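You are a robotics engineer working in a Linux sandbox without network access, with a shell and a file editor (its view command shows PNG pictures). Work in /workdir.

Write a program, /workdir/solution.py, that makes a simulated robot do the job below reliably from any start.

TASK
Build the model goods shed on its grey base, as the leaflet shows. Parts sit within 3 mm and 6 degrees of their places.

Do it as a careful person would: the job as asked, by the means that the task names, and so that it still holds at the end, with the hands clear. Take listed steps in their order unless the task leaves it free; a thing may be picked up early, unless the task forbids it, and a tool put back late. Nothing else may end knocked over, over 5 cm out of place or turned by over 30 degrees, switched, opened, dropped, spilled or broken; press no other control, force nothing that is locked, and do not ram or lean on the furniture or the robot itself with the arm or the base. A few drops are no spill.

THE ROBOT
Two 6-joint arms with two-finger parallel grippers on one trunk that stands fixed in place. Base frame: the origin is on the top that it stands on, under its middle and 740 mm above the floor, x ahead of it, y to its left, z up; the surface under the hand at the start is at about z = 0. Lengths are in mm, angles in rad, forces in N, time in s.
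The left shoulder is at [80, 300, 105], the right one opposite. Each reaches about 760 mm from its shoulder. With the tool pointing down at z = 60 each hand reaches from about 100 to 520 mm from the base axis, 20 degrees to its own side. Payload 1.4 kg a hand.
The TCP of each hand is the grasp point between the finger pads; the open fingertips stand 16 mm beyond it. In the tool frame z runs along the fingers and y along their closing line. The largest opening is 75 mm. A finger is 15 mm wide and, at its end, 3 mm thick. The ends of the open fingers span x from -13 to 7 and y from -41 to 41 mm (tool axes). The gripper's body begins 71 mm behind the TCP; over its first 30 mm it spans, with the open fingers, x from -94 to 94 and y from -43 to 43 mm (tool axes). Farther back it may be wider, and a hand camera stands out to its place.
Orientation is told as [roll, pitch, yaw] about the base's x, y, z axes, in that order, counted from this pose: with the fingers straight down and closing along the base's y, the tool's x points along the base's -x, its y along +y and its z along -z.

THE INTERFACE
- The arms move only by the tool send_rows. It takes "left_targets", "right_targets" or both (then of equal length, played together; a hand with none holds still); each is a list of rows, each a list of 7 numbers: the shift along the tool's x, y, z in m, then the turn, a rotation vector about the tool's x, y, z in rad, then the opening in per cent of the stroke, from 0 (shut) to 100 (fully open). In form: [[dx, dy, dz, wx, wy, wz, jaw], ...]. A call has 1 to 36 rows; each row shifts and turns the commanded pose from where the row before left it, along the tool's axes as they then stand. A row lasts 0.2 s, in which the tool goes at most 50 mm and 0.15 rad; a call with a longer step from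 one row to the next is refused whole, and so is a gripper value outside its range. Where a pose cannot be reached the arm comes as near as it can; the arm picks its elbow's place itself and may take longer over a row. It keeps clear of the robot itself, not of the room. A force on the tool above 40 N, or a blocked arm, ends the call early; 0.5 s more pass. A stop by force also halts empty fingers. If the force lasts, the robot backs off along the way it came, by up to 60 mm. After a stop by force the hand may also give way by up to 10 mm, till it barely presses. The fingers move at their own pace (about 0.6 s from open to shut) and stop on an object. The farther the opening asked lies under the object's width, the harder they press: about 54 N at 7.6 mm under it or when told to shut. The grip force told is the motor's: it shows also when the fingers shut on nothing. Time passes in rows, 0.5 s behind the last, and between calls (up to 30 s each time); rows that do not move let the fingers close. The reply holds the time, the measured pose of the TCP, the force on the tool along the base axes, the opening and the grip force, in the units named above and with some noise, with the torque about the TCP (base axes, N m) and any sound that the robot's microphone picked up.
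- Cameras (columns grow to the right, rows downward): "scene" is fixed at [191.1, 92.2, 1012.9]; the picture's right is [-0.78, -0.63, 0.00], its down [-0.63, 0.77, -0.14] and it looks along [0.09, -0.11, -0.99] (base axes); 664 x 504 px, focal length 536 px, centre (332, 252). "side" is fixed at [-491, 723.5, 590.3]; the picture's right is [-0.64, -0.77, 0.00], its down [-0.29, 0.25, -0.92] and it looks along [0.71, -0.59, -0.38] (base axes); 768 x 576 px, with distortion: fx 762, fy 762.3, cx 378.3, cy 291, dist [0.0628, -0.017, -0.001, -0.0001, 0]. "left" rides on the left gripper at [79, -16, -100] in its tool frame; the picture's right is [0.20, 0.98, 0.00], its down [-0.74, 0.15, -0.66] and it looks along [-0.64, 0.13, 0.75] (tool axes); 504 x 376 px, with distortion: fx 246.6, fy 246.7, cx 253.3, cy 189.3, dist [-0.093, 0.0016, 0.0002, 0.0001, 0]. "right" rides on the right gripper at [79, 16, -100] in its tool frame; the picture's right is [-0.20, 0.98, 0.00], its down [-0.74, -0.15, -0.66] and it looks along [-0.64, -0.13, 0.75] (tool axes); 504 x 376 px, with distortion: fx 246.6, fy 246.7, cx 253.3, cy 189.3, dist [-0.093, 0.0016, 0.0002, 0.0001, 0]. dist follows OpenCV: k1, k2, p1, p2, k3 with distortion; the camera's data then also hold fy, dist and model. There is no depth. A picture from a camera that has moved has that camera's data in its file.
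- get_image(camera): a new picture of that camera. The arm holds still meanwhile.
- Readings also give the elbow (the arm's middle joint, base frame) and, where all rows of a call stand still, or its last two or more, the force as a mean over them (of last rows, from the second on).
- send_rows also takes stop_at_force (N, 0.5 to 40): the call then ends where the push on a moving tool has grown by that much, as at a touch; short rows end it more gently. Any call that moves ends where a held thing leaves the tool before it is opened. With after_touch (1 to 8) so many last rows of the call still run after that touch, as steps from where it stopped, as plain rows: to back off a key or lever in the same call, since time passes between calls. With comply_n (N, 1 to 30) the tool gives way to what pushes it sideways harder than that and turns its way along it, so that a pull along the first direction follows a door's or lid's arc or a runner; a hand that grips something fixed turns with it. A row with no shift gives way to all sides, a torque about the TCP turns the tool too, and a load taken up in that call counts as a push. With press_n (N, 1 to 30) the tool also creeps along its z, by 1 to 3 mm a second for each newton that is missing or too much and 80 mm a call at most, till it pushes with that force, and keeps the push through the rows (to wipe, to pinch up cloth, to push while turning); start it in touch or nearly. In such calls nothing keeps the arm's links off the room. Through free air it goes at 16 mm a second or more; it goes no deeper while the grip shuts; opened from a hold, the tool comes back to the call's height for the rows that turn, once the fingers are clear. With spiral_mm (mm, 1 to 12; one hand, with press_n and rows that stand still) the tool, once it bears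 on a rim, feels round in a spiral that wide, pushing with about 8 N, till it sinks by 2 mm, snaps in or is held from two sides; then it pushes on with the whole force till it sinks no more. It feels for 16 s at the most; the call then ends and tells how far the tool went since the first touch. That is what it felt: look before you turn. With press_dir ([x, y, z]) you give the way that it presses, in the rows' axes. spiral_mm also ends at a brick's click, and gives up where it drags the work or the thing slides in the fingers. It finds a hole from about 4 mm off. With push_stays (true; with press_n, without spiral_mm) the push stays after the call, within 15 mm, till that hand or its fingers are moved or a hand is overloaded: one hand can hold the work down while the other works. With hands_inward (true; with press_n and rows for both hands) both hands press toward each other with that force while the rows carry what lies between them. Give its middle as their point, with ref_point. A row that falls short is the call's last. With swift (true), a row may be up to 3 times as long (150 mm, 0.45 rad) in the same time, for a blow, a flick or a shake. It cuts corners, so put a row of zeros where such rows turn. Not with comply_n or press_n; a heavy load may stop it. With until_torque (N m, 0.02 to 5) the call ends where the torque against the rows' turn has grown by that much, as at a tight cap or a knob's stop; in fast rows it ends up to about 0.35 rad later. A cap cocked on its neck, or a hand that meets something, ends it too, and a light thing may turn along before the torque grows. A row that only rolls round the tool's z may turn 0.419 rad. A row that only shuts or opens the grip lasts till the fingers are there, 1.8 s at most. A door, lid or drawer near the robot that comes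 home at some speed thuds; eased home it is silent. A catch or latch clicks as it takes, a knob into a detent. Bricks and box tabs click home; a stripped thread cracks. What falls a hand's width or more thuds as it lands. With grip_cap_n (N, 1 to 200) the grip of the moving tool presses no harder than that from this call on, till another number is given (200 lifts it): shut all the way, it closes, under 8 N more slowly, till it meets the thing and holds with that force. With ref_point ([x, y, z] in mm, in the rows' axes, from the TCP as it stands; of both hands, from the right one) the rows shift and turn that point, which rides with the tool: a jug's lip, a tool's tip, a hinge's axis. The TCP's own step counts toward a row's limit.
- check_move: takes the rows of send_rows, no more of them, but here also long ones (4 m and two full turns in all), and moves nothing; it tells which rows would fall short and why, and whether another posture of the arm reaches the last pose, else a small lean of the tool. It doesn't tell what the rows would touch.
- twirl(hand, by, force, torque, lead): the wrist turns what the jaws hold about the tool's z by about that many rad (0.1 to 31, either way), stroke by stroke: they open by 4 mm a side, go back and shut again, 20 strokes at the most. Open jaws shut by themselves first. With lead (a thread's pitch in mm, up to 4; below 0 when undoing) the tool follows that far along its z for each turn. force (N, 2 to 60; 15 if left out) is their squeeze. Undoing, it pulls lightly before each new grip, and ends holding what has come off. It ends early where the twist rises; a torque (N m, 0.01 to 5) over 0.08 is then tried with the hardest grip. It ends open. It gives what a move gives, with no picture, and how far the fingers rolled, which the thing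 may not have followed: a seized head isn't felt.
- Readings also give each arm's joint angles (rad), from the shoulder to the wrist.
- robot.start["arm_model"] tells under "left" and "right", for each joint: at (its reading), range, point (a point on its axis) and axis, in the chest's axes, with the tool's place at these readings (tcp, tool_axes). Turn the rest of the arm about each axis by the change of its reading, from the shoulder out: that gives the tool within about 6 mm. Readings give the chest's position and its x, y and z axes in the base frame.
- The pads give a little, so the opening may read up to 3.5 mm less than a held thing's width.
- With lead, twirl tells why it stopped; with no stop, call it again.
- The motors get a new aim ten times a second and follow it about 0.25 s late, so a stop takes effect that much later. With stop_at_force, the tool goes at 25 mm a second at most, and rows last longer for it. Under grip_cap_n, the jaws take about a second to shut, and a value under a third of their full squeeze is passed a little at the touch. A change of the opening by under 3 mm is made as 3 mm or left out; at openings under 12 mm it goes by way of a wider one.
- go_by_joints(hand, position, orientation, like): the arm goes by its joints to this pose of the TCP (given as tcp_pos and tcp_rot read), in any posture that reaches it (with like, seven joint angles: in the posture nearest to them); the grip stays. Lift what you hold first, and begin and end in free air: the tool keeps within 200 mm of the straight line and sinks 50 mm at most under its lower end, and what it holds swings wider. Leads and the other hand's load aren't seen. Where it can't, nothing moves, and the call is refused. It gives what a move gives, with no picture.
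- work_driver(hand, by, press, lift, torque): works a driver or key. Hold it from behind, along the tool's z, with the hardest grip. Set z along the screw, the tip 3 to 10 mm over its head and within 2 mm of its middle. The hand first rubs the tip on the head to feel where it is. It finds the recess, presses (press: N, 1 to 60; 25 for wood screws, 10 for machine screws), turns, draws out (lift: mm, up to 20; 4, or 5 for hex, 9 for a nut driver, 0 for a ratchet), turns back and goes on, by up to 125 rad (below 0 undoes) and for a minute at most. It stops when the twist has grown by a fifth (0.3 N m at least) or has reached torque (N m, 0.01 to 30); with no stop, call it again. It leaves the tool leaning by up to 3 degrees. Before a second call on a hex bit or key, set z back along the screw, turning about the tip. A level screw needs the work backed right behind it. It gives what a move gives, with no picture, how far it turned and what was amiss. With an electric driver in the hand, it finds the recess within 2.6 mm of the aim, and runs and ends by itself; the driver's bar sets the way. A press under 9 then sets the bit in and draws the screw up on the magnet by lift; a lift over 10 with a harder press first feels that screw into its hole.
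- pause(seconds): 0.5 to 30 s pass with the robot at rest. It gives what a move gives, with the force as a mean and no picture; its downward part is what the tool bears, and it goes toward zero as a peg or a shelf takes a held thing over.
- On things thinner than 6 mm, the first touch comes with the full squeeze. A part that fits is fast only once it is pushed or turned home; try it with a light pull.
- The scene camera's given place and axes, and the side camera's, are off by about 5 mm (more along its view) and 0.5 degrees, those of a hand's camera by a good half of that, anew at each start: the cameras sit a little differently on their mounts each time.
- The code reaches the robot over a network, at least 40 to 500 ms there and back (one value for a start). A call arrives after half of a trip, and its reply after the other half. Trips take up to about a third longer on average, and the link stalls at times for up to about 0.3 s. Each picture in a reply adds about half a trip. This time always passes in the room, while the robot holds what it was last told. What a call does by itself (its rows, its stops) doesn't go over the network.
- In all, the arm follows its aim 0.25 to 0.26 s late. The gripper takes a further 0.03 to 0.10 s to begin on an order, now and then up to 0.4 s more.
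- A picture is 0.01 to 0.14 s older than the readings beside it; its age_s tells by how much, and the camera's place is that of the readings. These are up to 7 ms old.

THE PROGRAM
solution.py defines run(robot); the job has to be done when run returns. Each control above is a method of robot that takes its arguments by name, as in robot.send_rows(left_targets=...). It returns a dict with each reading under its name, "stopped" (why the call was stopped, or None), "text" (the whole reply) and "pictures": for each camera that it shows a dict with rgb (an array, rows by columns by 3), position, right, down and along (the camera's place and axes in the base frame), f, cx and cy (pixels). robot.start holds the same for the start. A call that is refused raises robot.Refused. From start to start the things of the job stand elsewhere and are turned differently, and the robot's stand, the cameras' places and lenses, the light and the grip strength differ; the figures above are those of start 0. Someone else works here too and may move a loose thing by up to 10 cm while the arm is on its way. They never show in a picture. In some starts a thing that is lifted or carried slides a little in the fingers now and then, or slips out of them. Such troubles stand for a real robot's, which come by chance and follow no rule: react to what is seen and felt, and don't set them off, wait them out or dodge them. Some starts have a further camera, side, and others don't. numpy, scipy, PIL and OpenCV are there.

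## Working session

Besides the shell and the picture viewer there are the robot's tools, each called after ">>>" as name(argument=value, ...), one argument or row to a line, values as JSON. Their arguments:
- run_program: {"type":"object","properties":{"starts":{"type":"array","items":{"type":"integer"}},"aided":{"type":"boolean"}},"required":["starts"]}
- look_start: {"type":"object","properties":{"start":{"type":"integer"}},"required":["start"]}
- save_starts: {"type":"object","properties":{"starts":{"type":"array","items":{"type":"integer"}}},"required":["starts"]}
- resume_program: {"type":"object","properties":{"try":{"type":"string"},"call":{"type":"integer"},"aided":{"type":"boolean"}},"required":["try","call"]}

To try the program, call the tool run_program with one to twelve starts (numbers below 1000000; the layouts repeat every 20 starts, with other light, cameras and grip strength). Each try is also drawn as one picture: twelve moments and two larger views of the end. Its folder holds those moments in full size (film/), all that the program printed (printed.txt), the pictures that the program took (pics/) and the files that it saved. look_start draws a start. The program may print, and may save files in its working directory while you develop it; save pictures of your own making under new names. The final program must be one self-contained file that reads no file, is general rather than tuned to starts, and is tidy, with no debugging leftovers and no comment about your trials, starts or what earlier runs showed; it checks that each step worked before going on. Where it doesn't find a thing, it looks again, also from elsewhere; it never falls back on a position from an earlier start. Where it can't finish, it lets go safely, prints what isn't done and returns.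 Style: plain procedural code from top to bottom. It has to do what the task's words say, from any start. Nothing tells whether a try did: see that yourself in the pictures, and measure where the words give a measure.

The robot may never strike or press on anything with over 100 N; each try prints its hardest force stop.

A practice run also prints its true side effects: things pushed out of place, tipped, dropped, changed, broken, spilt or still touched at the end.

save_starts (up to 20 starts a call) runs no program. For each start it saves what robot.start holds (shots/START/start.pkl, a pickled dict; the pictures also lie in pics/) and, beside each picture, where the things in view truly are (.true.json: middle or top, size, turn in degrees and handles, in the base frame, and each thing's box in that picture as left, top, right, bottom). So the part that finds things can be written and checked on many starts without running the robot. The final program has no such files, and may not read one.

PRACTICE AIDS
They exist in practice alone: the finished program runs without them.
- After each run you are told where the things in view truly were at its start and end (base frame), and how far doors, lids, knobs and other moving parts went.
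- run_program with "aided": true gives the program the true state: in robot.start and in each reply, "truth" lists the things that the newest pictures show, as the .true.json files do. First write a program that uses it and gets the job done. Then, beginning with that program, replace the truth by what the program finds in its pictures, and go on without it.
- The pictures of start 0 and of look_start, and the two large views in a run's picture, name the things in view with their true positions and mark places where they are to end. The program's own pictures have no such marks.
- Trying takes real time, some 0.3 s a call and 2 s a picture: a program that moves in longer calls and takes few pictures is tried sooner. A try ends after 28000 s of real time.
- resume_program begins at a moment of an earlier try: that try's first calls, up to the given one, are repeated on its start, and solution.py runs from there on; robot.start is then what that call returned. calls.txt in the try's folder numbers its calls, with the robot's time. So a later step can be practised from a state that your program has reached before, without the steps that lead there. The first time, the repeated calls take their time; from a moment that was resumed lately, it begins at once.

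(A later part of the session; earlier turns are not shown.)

>>> run_program(
  starts=[10001,11002,12003,13004,14007,15009],
)

```text
start 10001: the program ran to its end; ended at 847 s after 309 calls; force stops 0; side effects: none; picture: runs/027_start10001/film.png
truly, at the start (base frame, mm): goods shed base middle [290.0, -27.0, 10.0], turned -3.0 degrees; grooved timber post middle [260.0, -227.0, 41.0], turned -90.0 degrees; grooved timber post middle [260.0, -275.0, 41.0], turned -90.0 degrees; grooved timber post middle [260.0, -323.0, 41.0], turned -90.0 degrees; grooved timber post middle [310.0, -227.0, 41.0], turned -90.0 degrees; grooved timber post middle [310.0, -275.0, 41.0], turned -90.0 degrees; grooved timber post middle [310.0, -323.0, 41.0], turned -90.0 degrees; door panel middle [261.0, 127.0, 35.0], turned -90.0 degrees; window panel middle [307.0, 127.0, 35.0], turned -90.0 degrees; window panel middle [353.0, 127.0, 35.0], turned -90.0 degrees; plain brick panel middle [399.0, 127.0, 35.0], turned -90.0 degrees; plastered partition middle [261.0, 217.0, 50.0], turned -90.0 degrees; brick gable middle [330.0, 217.0, 50.0], turned -90.0 degrees; brick gable middle [400.0, 217.0, 50.0], turned -90.0 degrees; ridge beam middle [523.0, 240.0, 8.0], turned 131.0 degrees; slate roof middle [439.0, -291.0, 26.0], turned 92.0 degrees
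truly, at the end (base frame, mm): goods shed base middle [290.0, -28.0, 10.0], turned -3.0 degrees; grooved timber post middle [313.0, -163.0, 8.0], turned 140.0 degrees; grooved timber post middle [214.0, 16.0, 42.0], turned 177.0 degrees; grooved timber post middle [210.0, -64.0, 42.0], turned -93.0 degrees; grooved timber post middle [310.0, -227.0, 41.0], turned -90.0 degrees; grooved timber post middle [346.0, -71.0, 42.0], turned -3.0 degrees; grooved timber post middle [282.0, 13.0, 42.0], turned 87.0 degrees; door panel middle [261.0, 127.0, 35.0], turned -90.0 degrees; window panel middle [307.0, 127.0, 35.0], turned -90.0 degrees; window panel middle [353.0, 127.0, 35.0], turned -90.0 degrees; plain brick panel middle [399.0, 127.0, 35.0], turned -90.0 degrees; plastered partition middle [261.0, 217.0, 50.0], turned -90.0 degrees; brick gable middle [330.0, 217.0, 50.0], turned -90.0 degrees; brick gable middle [400.0, 217.0, 50.0], turned -90.0 degrees; ridge beam middle [523.0, 240.0, 8.0], turned 131.0 degrees; slate roof middle [439.0, -291.0, 26.0], turned 92.0 degrees

start 11002: the program ran to its end; ended at 722 s after 285 calls; force stops 0; side effects: none; picture: runs/027_start11002/film.png
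truly, at the start (base frame, mm): goods shed base middle [338.0, -79.0, 10.0], turned -169.0 degrees; grooved timber post middle [210.0, -227.0, 41.0], turned -90.0 degrees; grooved timber post middle [210.0, -275.0, 41.0], turned -90.0 degrees; grooved timber post middle [210.0, -323.0, 41.0], turned -90.0 degrees; grooved timber post middle [260.0, -227.0, 41.0], turned -90.0 degrees; grooved timber post middle [260.0, -275.0, 41.0], turned -90.0 degrees; grooved timber post middle [260.0, -323.0, 41.0], turned -90.0 degrees; door panel middle [211.0, 127.0, 35.0], turned -90.0 degrees; window panel middle [257.0, 127.0, 35.0], turned -90.0 degrees; window panel middle [303.0, 127.0, 35.0], turned -90.0 degrees; plain brick panel middle [349.0, 127.0, 35.0], turned -90.0 degrees; plastered partition middle [211.0, 217.0, 50.0], turned -90.0 degrees; brick gable middle [280.0, 217.0, 50.0], turned -90.0 degrees; brick gable middle [350.0, 217.0, 50.0], turned -90.0 degrees; ridge beam middle [405.0, 216.0, 8.0], turned 98.0 degrees; slate roof middle [398.0, -280.0, 26.0], turned 102.0 degrees
truly, at the end (base frame, mm): goods shed base middle [338.0, -79.0, 10.0], turned -169.0 degrees; grooved timber post middle [340.0, -38.0, 42.0], turned 100.0 degrees; grooved timber post middle [303.0, -370.0, 8.0], turned -72.0 degrees; grooved timber post middle [407.0, -25.0, 42.0], turned 101.0 degrees; grooved timber post middle [252.0, -226.0, 42.0], turned -90.0 degrees; grooved timber post middle [273.0, -50.0, 42.0], turned 10.0 degrees; grooved timber post middle [355.0, -116.0, 42.0], turned 11.0 degrees; door panel middle [211.0, 127.0, 35.0], turned -90.0 degrees; window panel middle [257.0, 127.0, 35.0], turned -90.0 degrees; window panel middle [303.0, 127.0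, 35.0], turned -90.0 degrees; plain brick panel middle [349.0, 127.0, 35.0], turned -90.0 degrees; plastered partition middle [211.0, 217.0, 50.0], turned -90.0 degrees; brick gable middle [280.0, 217.0, 50.0], turned -90.0 degrees; brick gable middle [350.0, 217.0, 50.0], turned -90.0 degrees; ridge beam middle [405.0, 216.0, 8.0], turned 98.0 degrees; slate roof middle [399.0, -280.0, 26.0], turned 101.0 degrees

start 12003: the program ran to its end; ended at 932 s after 357 calls; force stops 10, the hardest at 43 N; side effects: ab parapet1 tipped; ab parapet1 was pushed out of place; picture: runs/027_start12003/film.png
truly, at the start (base frame, mm): goods shed base middle [248.0, -43.0, 10.0], turned -112.0 degrees; grooved timber post middle [260.0, -227.0, 41.0], turned -90.0 degrees; grooved timber post middle [260.0, -275.0, 41.0], turned -90.0 degrees; grooved timber post middle [260.0, -323.0, 41.0], turned -90.0 degrees; grooved timber post middle [310.0, -227.0, 41.0], turned -90.0 degrees; grooved timber post middle [310.0, -275.0, 41.0], turned -90.0 degrees; grooved timber post middle [310.0, -323.0, 41.0], turned -90.0 degrees; door panel middle [261.0, 127.0, 35.0], turned -90.0 degrees; window panel middle [307.0, 127.0, 35.0], turned -90.0 degrees; window panel middle [353.0, 127.0, 35.0], turned -90.0 degrees; plain brick panel middle [399.0, 127.0, 35.0], turned -90.0 degrees; plastered partition middle [261.0, 217.0, 50.0], turned -90.0 degrees; brick gable middle [330.0, 217.0, 50.0], turned -90.0 degrees; brick gable middle [400.0, 217.0, 50.0], turned -90.0 degrees; ridge beam middle [566.0, 231.0, 8.0], turned -169.0 degrees; slate roof middle [411.0, -306.0, 26.0], turned -104.0 degrees
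truly, at the end (base frame, mm): goods shed base middle [248.0, -43.0, 10.0], turned -112.0 degrees; grooved timber post middle [214.0, -19.0, 42.0], turned -112.0 degrees; grooved timber post middle [314.0, 15.0, 42.0], turned 158.0 degrees; grooved timber post middle [239.0, 45.0, 42.0], turned -22.0 degrees; grooved timber post middle [263.0, -111.0, 42.0], turned 68.0 degrees; grooved timber post middle [189.0, -82.0, 42.0], turned 68.0 degrees; grooved timber post middle [288.0, -48.0, 42.0], turned 158.0 degrees; door panel middle [261.0, 127.0, 35.0], turned -90.0 degrees; window panel middle [307.0, 127.0, 35.0], turned -90.0 degrees; window panel middle [353.0, 127.0, 35.0], turned -90.0 degrees; plain brick panel middle [403.0, 127.0, 34.0], turned -90.0 degrees; plastered partition middle [252.0, -34.0, 64.0], turned -21.0 degrees; brick gable middle [276.0, 31.0, 64.0], turned 159.0 degrees; brick gable middle [356.0, 294.0, 11.0], turned -56.0 degrees; ridge beam middle [566.0, 231.0, 8.0], turned -169.0 degrees; slate roof middle [411.0, -306.0, 26.0], turned -104.0 degrees

start 13004: the program ran to its end; ended at 1467 s after 549 calls; force stops 0; side effects: none; picture: runs/027_start13004/film.png
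truly, at the start (base frame, mm): goods shed base middle [319.0, -47.0, 10.0], turned -105.0 degrees; grooved timber post middle [260.0, -227.0, 41.0], turned -90.0 degrees; grooved timber post middle [260.0, -275.0, 41.0], turned -90.0 degrees; grooved timber post middle [260.0, -323.0, 41.0], turned -90.0 degrees; grooved timber post middle [310.0, -227.0, 41.0], turned -90.0 degrees; grooved timber post middle [310.0, -275.0, 41.0], turned -90.0 degrees; grooved timber post middle [310.0, -323.0, 41.0], turned -90.0 degrees; door panel middle [261.0, 127.0, 35.0], turned -90.0 degrees; window panel middle [307.0, 127.0, 35.0], turned -90.0 degrees; window panel middle [353.0, 127.0, 35.0], turned -90.0 degrees; plain brick panel middle [399.0, 127.0, 35.0], turned -90.0 degrees; plastered partition middle [261.0, 217.0, 50.0], turned -90.0 degrees; brick gable middle [330.0, 217.0, 50.0], turned -90.0 degrees; brick gable middle [400.0, 217.0, 50.0], turned -90.0 degrees; ridge beam middle [503.0, 195.0, 8.0], turned -61.0 degrees; slate roof middle [435.0, -278.0, 26.0], turned -95.0 degrees
truly, at the end (base frame, mm): goods shed base middle [320.0, -47.0, 10.0], turned -105.0 degrees; grooved timber post middle [283.0, -27.0, 42.0], turned -14.0 degrees; grooved timber post middle [378.0, 19.0, 42.0], turned 75.0 degrees; grooved timber post middle [300.0, 39.0, 42.0], turned 165.0 degrees; grooved timber post middle [344.0, -113.0, 42.0], turned 77.0 degrees; grooved timber post middle [266.0, -93.0, 42.0], turned 75.0 degrees; grooved timber post middle [361.0, -47.0, 42.0], turned 76.0 degrees; door panel middle [292.0, 7.0, 49.0], turned 75.0 degrees; window panel middle [345.0, -9.0, 47.0], turned -118.0 degrees; window panel middle [353.0, 127.0, 35.0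], turned -90.0 degrees; plain brick panel middle [369.0, -15.0, 49.0], turned -104.0 degrees; plastered partition middle [322.0, -37.0, 64.0], turned -15.0 degrees; brick gable middle [339.0, 29.0, 64.0], turned -15.0 degrees; brick gable middle [305.0, -103.0, 64.0], turned -15.0 degrees; ridge beam middle [503.0, 195.0, 8.0], turned -61.0 degrees; slate roof middle [435.0, -278.0, 26.0], turned -95.0 degrees

start 14007: the program ran to its end; ended at 622 s after 219 calls; force stops 0; side effects: none; picture: runs/027_start14007/film.png
truly, at the start (base frame, mm): goods shed base middle [259.0, 3.0, 10.0], turned -76.0 degrees; grooved timber post middle [260.0, -177.0, 41.0], turned -90.0 degrees; grooved timber post middle [260.0, -225.0, 41.0], turned -90.0 degrees; grooved timber post middle [260.0, -273.0, 41.0], turned -90.0 degrees; grooved timber post middle [310.0, -177.0, 41.0], turned -90.0 degrees; grooved timber post middle [310.0, -225.0, 41.0], turned -90.0 degrees; grooved timber post middle [310.0, -273.0, 41.0], turned -90.0 degrees; door panel middle [261.0, 177.0, 35.0], turned -90.0 degrees; window panel middle [307.0, 177.0, 35.0], turned -90.0 degrees; window panel middle [353.0, 177.0, 35.0], turned -90.0 degrees; plain brick panel middle [399.0, 177.0, 35.0], turned -90.0 degrees; plastered partition middle [261.0, 267.0, 50.0], turned -90.0 degrees; brick gable middle [330.0, 267.0, 50.0], turned -90.0 degrees; brick gable middle [400.0, 267.0, 50.0], turned -90.0 degrees; ridge beam middle [476.0, 180.0, 8.0], turned 97.0 degrees; slate roof middle [423.0, -244.0, 26.0], turned -90.0 degrees
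truly, at the end (base frame, mm): goods shed base middle [259.0, 3.0, 10.0], turned -76.0 degrees; grooved timber post middle [260.0, -177.0, 41.0], turned -90.0 degrees; grooved timber post middle [260.0, -225.0, 41.0], turned -90.0 degrees; grooved timber post middle [260.0, -273.0, 41.0], turned -90.0 degrees; grooved timber post middle [310.0, -177.0, 41.0], turned -90.0 degrees; grooved timber post middle [310.0, -225.0, 41.0], turned -90.0 degrees; grooved timber post middle [310.0, -273.0, 41.0], turned -90.0 degrees; door panel middle [261.0, 177.0, 35.0], turned -90.0 degrees; window panel middle [307.0, 177.0, 35.0], turned -90.0 degrees; window panel middle [353.0, 177.0, 35.0], turned -90.0 degrees; plain brick panel middle [399.0, 177.0, 35.0], turned -90.0 degrees; plastered partition middle [261.0, 267.0, 50.0], turned -90.0 degrees; brick gable middle [330.0, 267.0, 50.0], turned -90.0 degrees; brick gable middle [400.0, 267.0, 50.0], turned -90.0 degrees; ridge beam middle [483.0, 25.0, 5.0], turned 106.0 degrees; slate roof middle [407.0, -24.0, 26.0], turned 108.0 degrees

start 15009: the program ran to its end; ended at 1204 s after 470 calls; force stops 0; side effects: none; picture: runs/027_start15009/film.png
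truly, at the start (base frame, mm): goods shed base middle [298.0, -68.0, 10.0], turned -90.0 degrees; grooved timber post middle [260.0, -227.0, 41.0], turned -90.0 degrees; grooved timber post middle [260.0, -275.0, 41.0], turned -90.0 degrees; grooved timber post middle [260.0, -323.0, 41.0], turned -90.0 degrees; grooved timber post middle [310.0, -227.0, 41.0], turned -90.0 degrees; grooved timber post middle [310.0, -275.0, 41.0], turned -90.0 degrees; grooved timber post middle [310.0, -323.0, 41.0], turned -90.0 degrees; door panel middle [261.0, 127.0, 35.0], turned -90.0 degrees; window panel middle [307.0, 127.0, 35.0], turned -90.0 degrees; window panel middle [353.0, 127.0, 35.0], turned -90.0 degrees; plain brick panel middle [399.0, 127.0, 35.0], turned -90.0 degrees; plastered partition middle [261.0, 217.0, 50.0], turned -90.0 degrees; brick gable middle [330.0, 217.0, 50.0], turned -90.0 degrees; brick gable middle [400.0, 217.0, 50.0], turned -90.0 degrees; ridge beam middle [518.0, 237.0, 8.0], turned 52.0 degrees; slate roof middle [423.0, -294.0, 26.0], turned -93.0 degrees
truly, at the end (base frame, mm): goods shed base middle [297.0, -68.0, 10.0], turned -90.0 degrees; grooved timber post middle [260.0, -227.0, 41.0], turned -90.0 degrees; grooved timber post middle [260.0, -275.0, 41.0], turned -90.0 degrees; grooved timber post middle [260.0, -323.0, 41.0], turned -90.0 degrees; grooved timber post middle [310.0, -227.0, 41.0], turned -90.0 degrees; grooved timber post middle [310.0, -275.0, 41.0], turned -90.0 degrees; grooved timber post middle [310.0, -323.0, 41.0], turned -90.0 degrees; door panel middle [261.0, 127.0, 35.0], turned -90.0 degrees; window panel middle [307.0, 127.0, 35.0], turned -90.0 degrees; window panel middle [353.0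, 127.0, 35.0], turned -90.0 degrees; plain brick panel middle [399.0, 127.0, 35.0], turned -90.0 degrees; plastered partition middle [261.0, 217.0, 50.0], turned -90.0 degrees; brick gable middle [330.0, 217.0, 50.0], turned -90.0 degrees; brick gable middle [400.0, 217.0, 50.0], turned -90.0 degrees; ridge beam middle [518.0, 237.0, 8.0], turned 52.0 degrees; slate roof middle [423.0, -294.0, 26.0], turned -93.0 degrees
```

```bash
cd /workdir; ls runs | tail -12; cat dev/sm.sh; wc -l dev/src/*
```

```text
025_start1005
025_start1006
025_start1009
025_start1012
026_start1026
026_start1029
027_start10001
027_start11002
027_start12003
027_start13004
027_start14007
027_start15009
#!/bin/bash
for d in /workdir/runs/$1*; do echo "== $d $(tail -1 $d/say.txt | cut -c1-8)"; grep -e TAPS $d/say.txt | sed 's/.*TAPS //; s/ \([0-9]*\)$/:\1/' | tr '\n' ',' ; echo; grep -e 'False' -e 'NOTE' $d/say.txt | cut -c1-130 | head -${2:-14}; tail -2 $d/printed.txt 2>/dev/null; done
   85 dev/src/a_math.py
  127 dev/src/b_shapes.py
  112 dev/src/c_parts.py
  103 dev/src/d_map.py
  243 dev/src/e_vision.py
  211 dev/src/f_arms.py
  136 dev/src/g_plan.py
  110 dev/src/h_find.py
   89 dev/src/h_gone.py
  251 dev/src/h_look.py
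  146 dev/src/i_grasp.py
  206 dev/src/j_build.py
   12 dev/src/k_run.py
 1831 total
```

```bash
cd /workdir/dev; cat src/a_math.py src/b_shapes.py src/c_parts.py
```

```text
"""Builds the model goods shed as its leaflet shows. Lengths are in mm, angles in rad.

The fixed camera finds the parts. The hand cameras then fit solid models of the parts to the
edges in their pictures, which tells where the hand, the held part and its seat truly are.
"""
import itertools

import cv2
import numpy as np
from scipy.spatial import ConvexHull
from scipy.spatial.transform import Rotation

DEG = np.pi / 180
RANDOM = np.random.default_rng(1)


# ---------------------------------------------------------------- poses

def rotation(vector):
    return cv2.Rodrigues(np.asarray(vector, float))[0]


def rotation_vector(R):
    return Rotation.from_matrix(R).as_rotvec()


def pose(R, p=(0, 0, 0)):
    T = np.zeros(np.shape(R)[:-2] + (4, 4))
    T[..., :3, :3], T[..., :3, 3], T[..., 3, 3] = R, p, 1
    return T


def turn(axis, angles):
    """The poses that are turned by these angles about the axis "x", "y" or "z"."""
    i, j = {"x": (1, 2), "y": (2, 0), "z": (0, 1)}[axis]
    T = np.zeros(np.shape(angles) + (4, 4)) + np.eye(4)
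    T[..., i, i] = T[..., j, j] = np.cos(angles)
    T[..., j, i], T[..., i, j] = np.sin(angles), -np.sin(angles)
    return T


def at(x=0.0, y=0.0, z=0.0, yaw=0.0):
    T = turn("z", yaw)
    T[..., 0, 3], T[..., 1, 3], T[..., 2, 3] = x, y, z
    return T


def inverse(T):
    return np.linalg.inv(T)


def apply(T, points):
    return np.asarray(points, float) @ np.swapaxes(T[..., :3, :3], -1, -2) + T[..., None, :3, 3]


def nudge(six):
    """The pose of a shift and a turn."""
    return pose(rotation(six[3:]), six[:3])


def offset(A, B):
    """The shift and turn that lead from pose A to pose B, in the axes of A."""
    D = inverse(A) @ B
    return np.r_[D[:3, 3], rotation_vector(D[:3, :3])]


def yaw_of(T):
    return np.arctan2(T[1, 0] - T[0, 1], T[0, 0] + T[1, 1])


def lean_of(T):
    return np.arccos(np.clip(T[2, 2], -1, 1))


def spread(x, y, z, roll, pitch, yaw):
    """The covariance of a pose, from deviations in mm and degrees."""
    return np.diag(np.square([x, y, z, roll * DEG, pitch * DEG, yaw * DEG]))


def length(v):
    return np.linalg.norm(v, axis=-1)


def unit(v):
    return v / np.maximum(length(v), 1e-9)[..., None]


# ---------------------------------------------------------------- solid models

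# The usual colour of each paint on a face that looks up, and on an upright face.
PAINTS = {
    "table": ((224, 184, 154), (224, 184, 154)),
    "mat": ((105, 110, 76), (105, 110, 76)),
    "stone": ((170, 137, 114), (54, 37, 22)),
    "hole": ((76, 56, 42), (36, 24, 16)),
    "step": ((222, 175, 129), (120, 85, 55)),
    "rack": ((152, 100, 53), (71, 38, 11)),
    "post": ((58, 31, 19), (48, 23, 12)),
    "brick": ((150, 58, 34), (92, 28, 12)),
    "cream": ((203, 157, 118), (122, 87, 53)),
    "green": ((70, 72, 36), (40, 38, 12)),
    "pane": ((90, 62, 44), (62, 39, 24)),
    "beam": ((148, 93, 46), (52, 24, 5)),
    "slate": ((75, 61, 56), (44, 31, 26)),
    "ridge": ((169, 69, 32), (98, 26, 8)),
    "lead": ((102, 79, 68), (58, 39, 29)),
    "zinc": ((190, 150, 120), (120, 89, 62)),
    "lid": ((88, 72, 68), (60, 46, 42)),
    "flue": ((128, 90, 56), (90, 60, 35)),
    "soot": ((72, 38, 24), (40, 22, 12)),
    "clay": ((195, 92, 40), (107, 36, 7)),
    "blue": ((75, 83, 99), (36, 36, 45)),
    "paper": ((202, 166, 139), (202, 166, 139)),
    "print": ((132, 101, 79), (132, 101, 79)),
    "ink": ((70, 49, 37), (70, 49, 37)),
    "finger": ((52, 36, 27), (46, 31, 22)),
}
PAINT_NAMES = list(PAINTS)
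PAINT_COLOURS = np.array(list(PAINTS.values()), float)


def solid(points, paint):
    """The convex solid round these points."""
    points = np.array(points, float)
    hull = ConvexHull(points)
    planes = hull.equations[np.unique(hull.equations.round(4) + 0.0, axis=0, return_index=True)[1]]
    corners = points[hull.vertices]
    lies_on = np.abs(corners @ planes[:, :3].T + planes[:, 3]) < 0.02
    edges = [(corners[i], corners[j]) for i, j in itertools.combinations(range(len(corners)), 2)
             if (lies_on[i] & lies_on[j]).sum() > 1]
    bounds = np.c_[np.r_[np.eye(3), -np.eye(3)], np.r_[-corners.max(0), corners.min(0)]]
    faces = np.c_[points[hull.simplices].reshape(-1, 9), hull.equations[:, :3], np.full(len(hull.simplices), PAINT_NAMES.index(paint))]
    return {"planes": planes, "paint": PAINT_NAMES.index(paint), "edges": edges, "corners": corners, "faces": faces,
            "fence": np.unique(np.r_[planes, bounds].round(4) + 0.0, axis=0)}


def box(xs, ys, zs, paint):
    return solid(list(itertools.product(xs, ys, zs)), paint)


def stack(levels, paint):
    """The solid round level oblongs on the z axis, each given by its length, width and height."""
    return solid([(a * x / 2, b * y / 2, z) for x, y, z in levels for a in (-1, 1) for b in (-1, 1)], paint)


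def block(x, y, zs, paint):
    """A box of this length and width, centred on the z axis."""
    return stack([(x, y, z) for z in zs], paint)


def drum(radius, zs, paint, chamfer=0.0, sides=20):
    rings = {(radius - chamfer, zs[0]), (radius, zs[0] + chamfer), (radius, zs[1])}
    return solid([(r * np.cos(a), r * np.sin(a), z) for a in np.arange(sides) * 2 * np.pi / sides for r, z in rings], paint)


def prism(xs, section, paint):
    """A section in y and z, mirrored in y and drawn out along x."""
    return solid([(x, side * y, z) for x in xs for y, z in section for side in (-1, 1)], paint)


def plate(outline, thickness, paint):
    """An outline in x and z, made thick along y."""
    return solid([(x, y, z) for x, z in outline for y in (-thickness / 2, thickness / 2)], paint)


def pierced(xs, ys, zs, holes, floor, paint, floor_paint="hole"):
    """A slab with oblong holes (x0, x1, y0, y1) that reach down to the floor, as boxes."""
    solids = [box(xs, ys, (zs[0], floor), paint)]
    cuts = sorted({*ys, *(y for hole in holes for y in hole[2:])})
    for y0, y1 in zip(cuts, cuts[1:]):
        gaps = sorted(x for hole in holes if hole[2] <= y0 < hole[3] for x in hole[:2])
        ends = [xs[0], *gaps, xs[1]]
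        solids += [box(span, (y0, y1), (floor, zs[1]), paint) for span in zip(ends[::2], ends[1::2])]
    return solids + [box(hole[:2], hole[2:], (floor, floor + 0.05), floor_paint) for hole in holes]


def along_edges(solids, pitch):
    """Points strewn along the edges of solids, each with its edge's direction and number."""
    strewn = []
    for number, (a, b) in enumerate(edge for s in solids for edge in s["edges"]):
        count = int(length(b - a) / pitch + 0.3)
        strewn += [(*(a + (b - a) * (k + 0.5) / count), *unit(b - a), number) for k in range(count)]
    return np.reshape(strewn, (-1, 7))


def over_faces(solids, count=1500):
    """Points strewn evenly over the faces of solids, each with its face's normal and paint."""
    faces = np.concatenate([s["faces"] for s in solids])
    areas = length(np.cross(faces[:, 3:6] - faces[:, :3], faces[:, 6:9] - faces[:, :3]))
    faces = RANDOM.choice(faces, count, p=areas / areas.sum())
    return np.c_[np.einsum("nk,nkc->nc", RANDOM.dirichlet((1, 1, 1), count), faces[:, :9].reshape(-1, 3, 3)), faces[:, 9:]]


def shape(solids, hulls=None, pitch=1.5, above=-1e3):
    """Packs solids for ray casting and for fitting their edges above this height.
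    The hulls are plainer solids to keep clear of."""
    width = max(len(s["planes"]) for s in solids)
    planes = np.tile([0, 0, 0, -1.0], (len(solids), width, 1))
    for i, s in enumerate(solids):
        planes[i, :len(s["planes"])] = s["planes"]

    def outside(points):
        return (np.einsum("nc,skc->nsk", points, planes[..., :3]) + planes[..., 3]).max(2).min(1) > -0.02

    strewn, skin = along_edges(solids, pitch), over_faces(solids)
    strewn, skin = strewn[outside(strewn[:, :3]) & (strewn[:, 2] > above)], skin[outside(skin[:, :3] + 0.04 * skin[:, 3:6])]
    corners = np.concatenate([s["corners"] for s in solids])
    low, high = corners.min(0), corners.max(0)
    hulls = [box(*zip(low, high), "lead")] if hulls is None else hulls
    return {"planes": planes, "paints": np.array([s["paint"] for s in solids]), "strewn": strewn, "skin": skin,
            "low": low, "high": high, "hulls": [s["fence"] for s in hulls], "pieces": [s["fence"] for s in solids],
            "outline": np.concatenate([along_edges(hulls, 16.0)[:, :3], *(s["corners"] for s in hulls)])}


# ---------------------------------------------------------------- the kit

FINGER_SECTIONS = [(13.7, 7, -4, -0.3, 2.5), (0.2, 7.5, -15.8, -0.5, 4.5), (-13.5, 7.5, -27.9, 0.3, 7),
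                   (-57.7, 7.6, -68.0, 3.2, 25.0), (-62.0, 7.6, -90.0, 3.2, 25.0)]  # z, front, back, inside, outside
SOCKETS = [(x, y) for x in (-78, -10, 58) for y in (-40, 40)]
RACK_HOLES = [(x, y) for x in (-25, 25) for y in (-48, 0, 48)]
RACK_SLOTS = {"door": (-69, -48), "window 1": (-23, -48), "window 2": (23, -48), "plain": (69, -48),
              "partition": (-69, 42), "gable 1": (0, 42), "gable 2": (69, 42)}
RACKED = {**{f"post {number}": ("post rack", at(*hole, 4)) for number, hole in enumerate(RACK_HOLES, 1)},
          **{name: ("wall rack", at(*slot, 4, np.pi / 2)) for name, slot in RACK_SLOTS.items()}}
LOOSE = ("base", "roof", "beam", "chimney", "barrel", "vent", "pot")
DECK = 18.0


def finger(side):
    solids = [solid([(x, side * y, z) for z, *xy in pair for x in xy[:2] for y in xy[2:]], "finger")
              for pair in zip(FINGER_SECTIONS, FINGER_SECTIONS[1:])]
    return shape(solids + [box((-90, 9), sorted((-60 * side, 25 * side)), (-100, -60), "finger")], above=-45)


def oblongs(middles, x_size, y_size):
    return [(x - x_size / 2, x + x_size / 2, y - y_size / 2, y + y_size / 2) for x, y in middles]


def base():
    slab = pierced((-101.9, 101.9), (-61.9, 61.9), (0, DECK), oblongs(SOCKETS, 16.7, 16.7), 4, "stone")
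    step = box((-63.9, -24.2), (-57.9, -48.7), (DECK, 20), "step")
    return shape([*slab, step], [block(204, 124, (0, DECK), "stone")], above=1)


def wall_rack():
    slots = list(RACK_SLOTS.values())
    return shape(pierced((-81.9, 81.9), (-85, 85), (0, 13.7), oblongs(slots[:4], 7.6, 61.1) + oblongs(slots[4:], 7.6, 73.3), 4, "rack"))


def post():
    ribs = [(3.5, 14), (3.5, 70), (5, 74.5)]
    solids = [block(16, 16, (0, 14), "post"), stack([(8.6, 8.6, 14), (8.6, 8.6, 70), (7.8, 7.8, 74.5)], "post")]
    return shape(solids + [solid([(a * x, b * y, z) for w, z in ribs for x in (w, 8) for y in (w, 8)], "post")
                           for a in (-1, 1) for b in (-1, 1)])


def panel(*joinery):
    return shape([block(58.8, 5.5, (0, 61), "cream"), block(55.9, 5.6, (0, 59.2), "brick"), *joinery])


def notched(half, eaves, peak, notch, floor, thickness, paint):
    """The solids of a gable-shaped plate with a notch in its peak."""
    wall = [(side * x, z) for x, z in ((half, 0), (half, eaves), (notch, floor)) for side in (-1, 1)]
    horns = [[(side * half, eaves), (side * notch, peak), (side * notch, eaves)] for side in (-1, 1)]
    return [plate(outline, thickness, paint) for outline in (wall, *horns)]


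def gable(thickness, *facing):
    hull = plate([(side * x, z) for x, z in ((35.5, 0), (35.5, 71.3), (5.5, 92.2)) for side in (-1, 1)], 6, "cream")
    return shape([*notched(35.4, 71.2, 92.2, 5.5, 80, thickness, "cream"), *facing], [hull])


def roof():
    slopes = [solid([(x, a * y, z) for x in (-82, 82) for y, z in ((56.2, 4.2), (54, 0), (0, 43.1), (0, 39.7))], "slate") for a in (-1, 1)]
    ridge = [prism(xs, ((6, 39.1), (6, 47.8), (3.2, 50.3)), "ridge") for xs in ((-82, -62), (-36, 36), (62, 82))]
    collars = [part for x, dx, dy in ((-47, 14.9, 10.9), (50, 13.9, 13.9))
               for part in pierced((x - dx, x + dx), (-dy, dy), (34, 52.1), oblongs([(x, 0)], 2 * dx - 6.7, 2 * dy - 6.7), 43.2, "lead", "lead")]
    hulls = [prism((-82, 82), ((56, 0), (56, 3), (0, 42)), "slate"), block(164, 12, (38, 50), "ridge")]
    return shape(slopes + ridge + collars, hulls + [box((x - 14, x + 14), (-14, 14), (34, 52), "lead") for x in (-49, 49)])


def leaflet():
    def patch(ys, heights, proud, paint):
        return solid(apply(turn("y", 30 * DEG), list(itertools.product((-proud, 1), ys, heights))), paint)

    sketches = [patch((y - 30, y + 30), (h - 18, h + 18), 0.1, "print") for y in (-150, -50, 50, 150) for h in (38, 125, 213)]
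    return shape([patch((-211, 211), (0, 303), 0, "paper"), patch((-196, -106), (18, 72), 0.2, "ink"),
                  patch((-85, -10), (22, 72), 0.2, "ink"), *sketches],
                 [plate([(-6, 0), (146, 266), (250, 0)], 434, "paper")], pitch=50.0)


FINGERS = {side: finger(side) for side in (-1, 1)}
FORMS = {
    "mat": shape([block(326, 640, (0.4, 0.7), "mat")], pitch=4.0),
    "leaflet": leaflet(),
    "base": base(),
    "post rack": shape(pierced((-41.9, 41.9), (-67.8, 67.8), (0, 13.7), oblongs(RACK_HOLES, 18.1, 18.1), 4, "rack")),
    "wall rack": wall_rack(),
    "post": post(),
    "plain": panel(),
    "window": panel(block(26.3, 5.9, (25.2, 49.7), "pane"), block(29, 9.7, (22.7, 25.2), "cream")),
    "door": panel(block(30.1, 6.4, (0, 42.5), "green"), block(33.9, 11.4, (42.5, 47), "cream")),
    "gable": gable(5.5, *notched(34, 70.1, 89.7, 5.7, 76.7, 5.6, "brick")),
    "partition": gable(5.85),
    "beam": shape([prism((-76, 76), ((5, 0), (5, 11.4), (0, 15)), "beam")]),
    "roof": roof(),
    "chimney": shape([stack([(17.9, 17.9, 0), (19.8, 19.8, 1), (19.8, 19.8, 8.9)], "cream"), block(19.8, 19.8, (8.9, 32.8), "brick"),
                      block(21.8, 21.8, (32.8, 41.7), "cream"), drum(6.4, (41.7, 41.75), "flue")]),
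    "vent": shape([stack([(19.6, 11.9, 0), (22, 14.3, 1.2), (22, 14.3, 24.5)], "zinc"), block(18.3, 14.4, (10.3, 21.1), "pane"),
                   stack([(25.4, 16.9, 24.5), (11, 0, 31)], "lid")]),
    "barrel": shape([drum(10.7, (0, 29.8), "blue", 1.0)]),
    "pot": shape([drum(6.05, (0, 20), "clay", 1.5), drum(6.7, (20, 22), "clay"), {**drum(4.2, (22, 22.05), "soot"), "edges": []}]),
}
# In how many ways each kind of thing looks the same when it is turned about its upright axis, if not in two.
WAYS = {"post": 4, "chimney": 4, "barrel": 36, "pot": 18, "roof": 1, "base": 1, "wall rack": 1}


def kind_of(name):
    return name.rstrip(" 0123456789")


def symmetries(name):
    ways = WAYS.get(kind_of(name), 2)
    return turn("z", np.arange(ways) * 2 * np.pi / ways)
```

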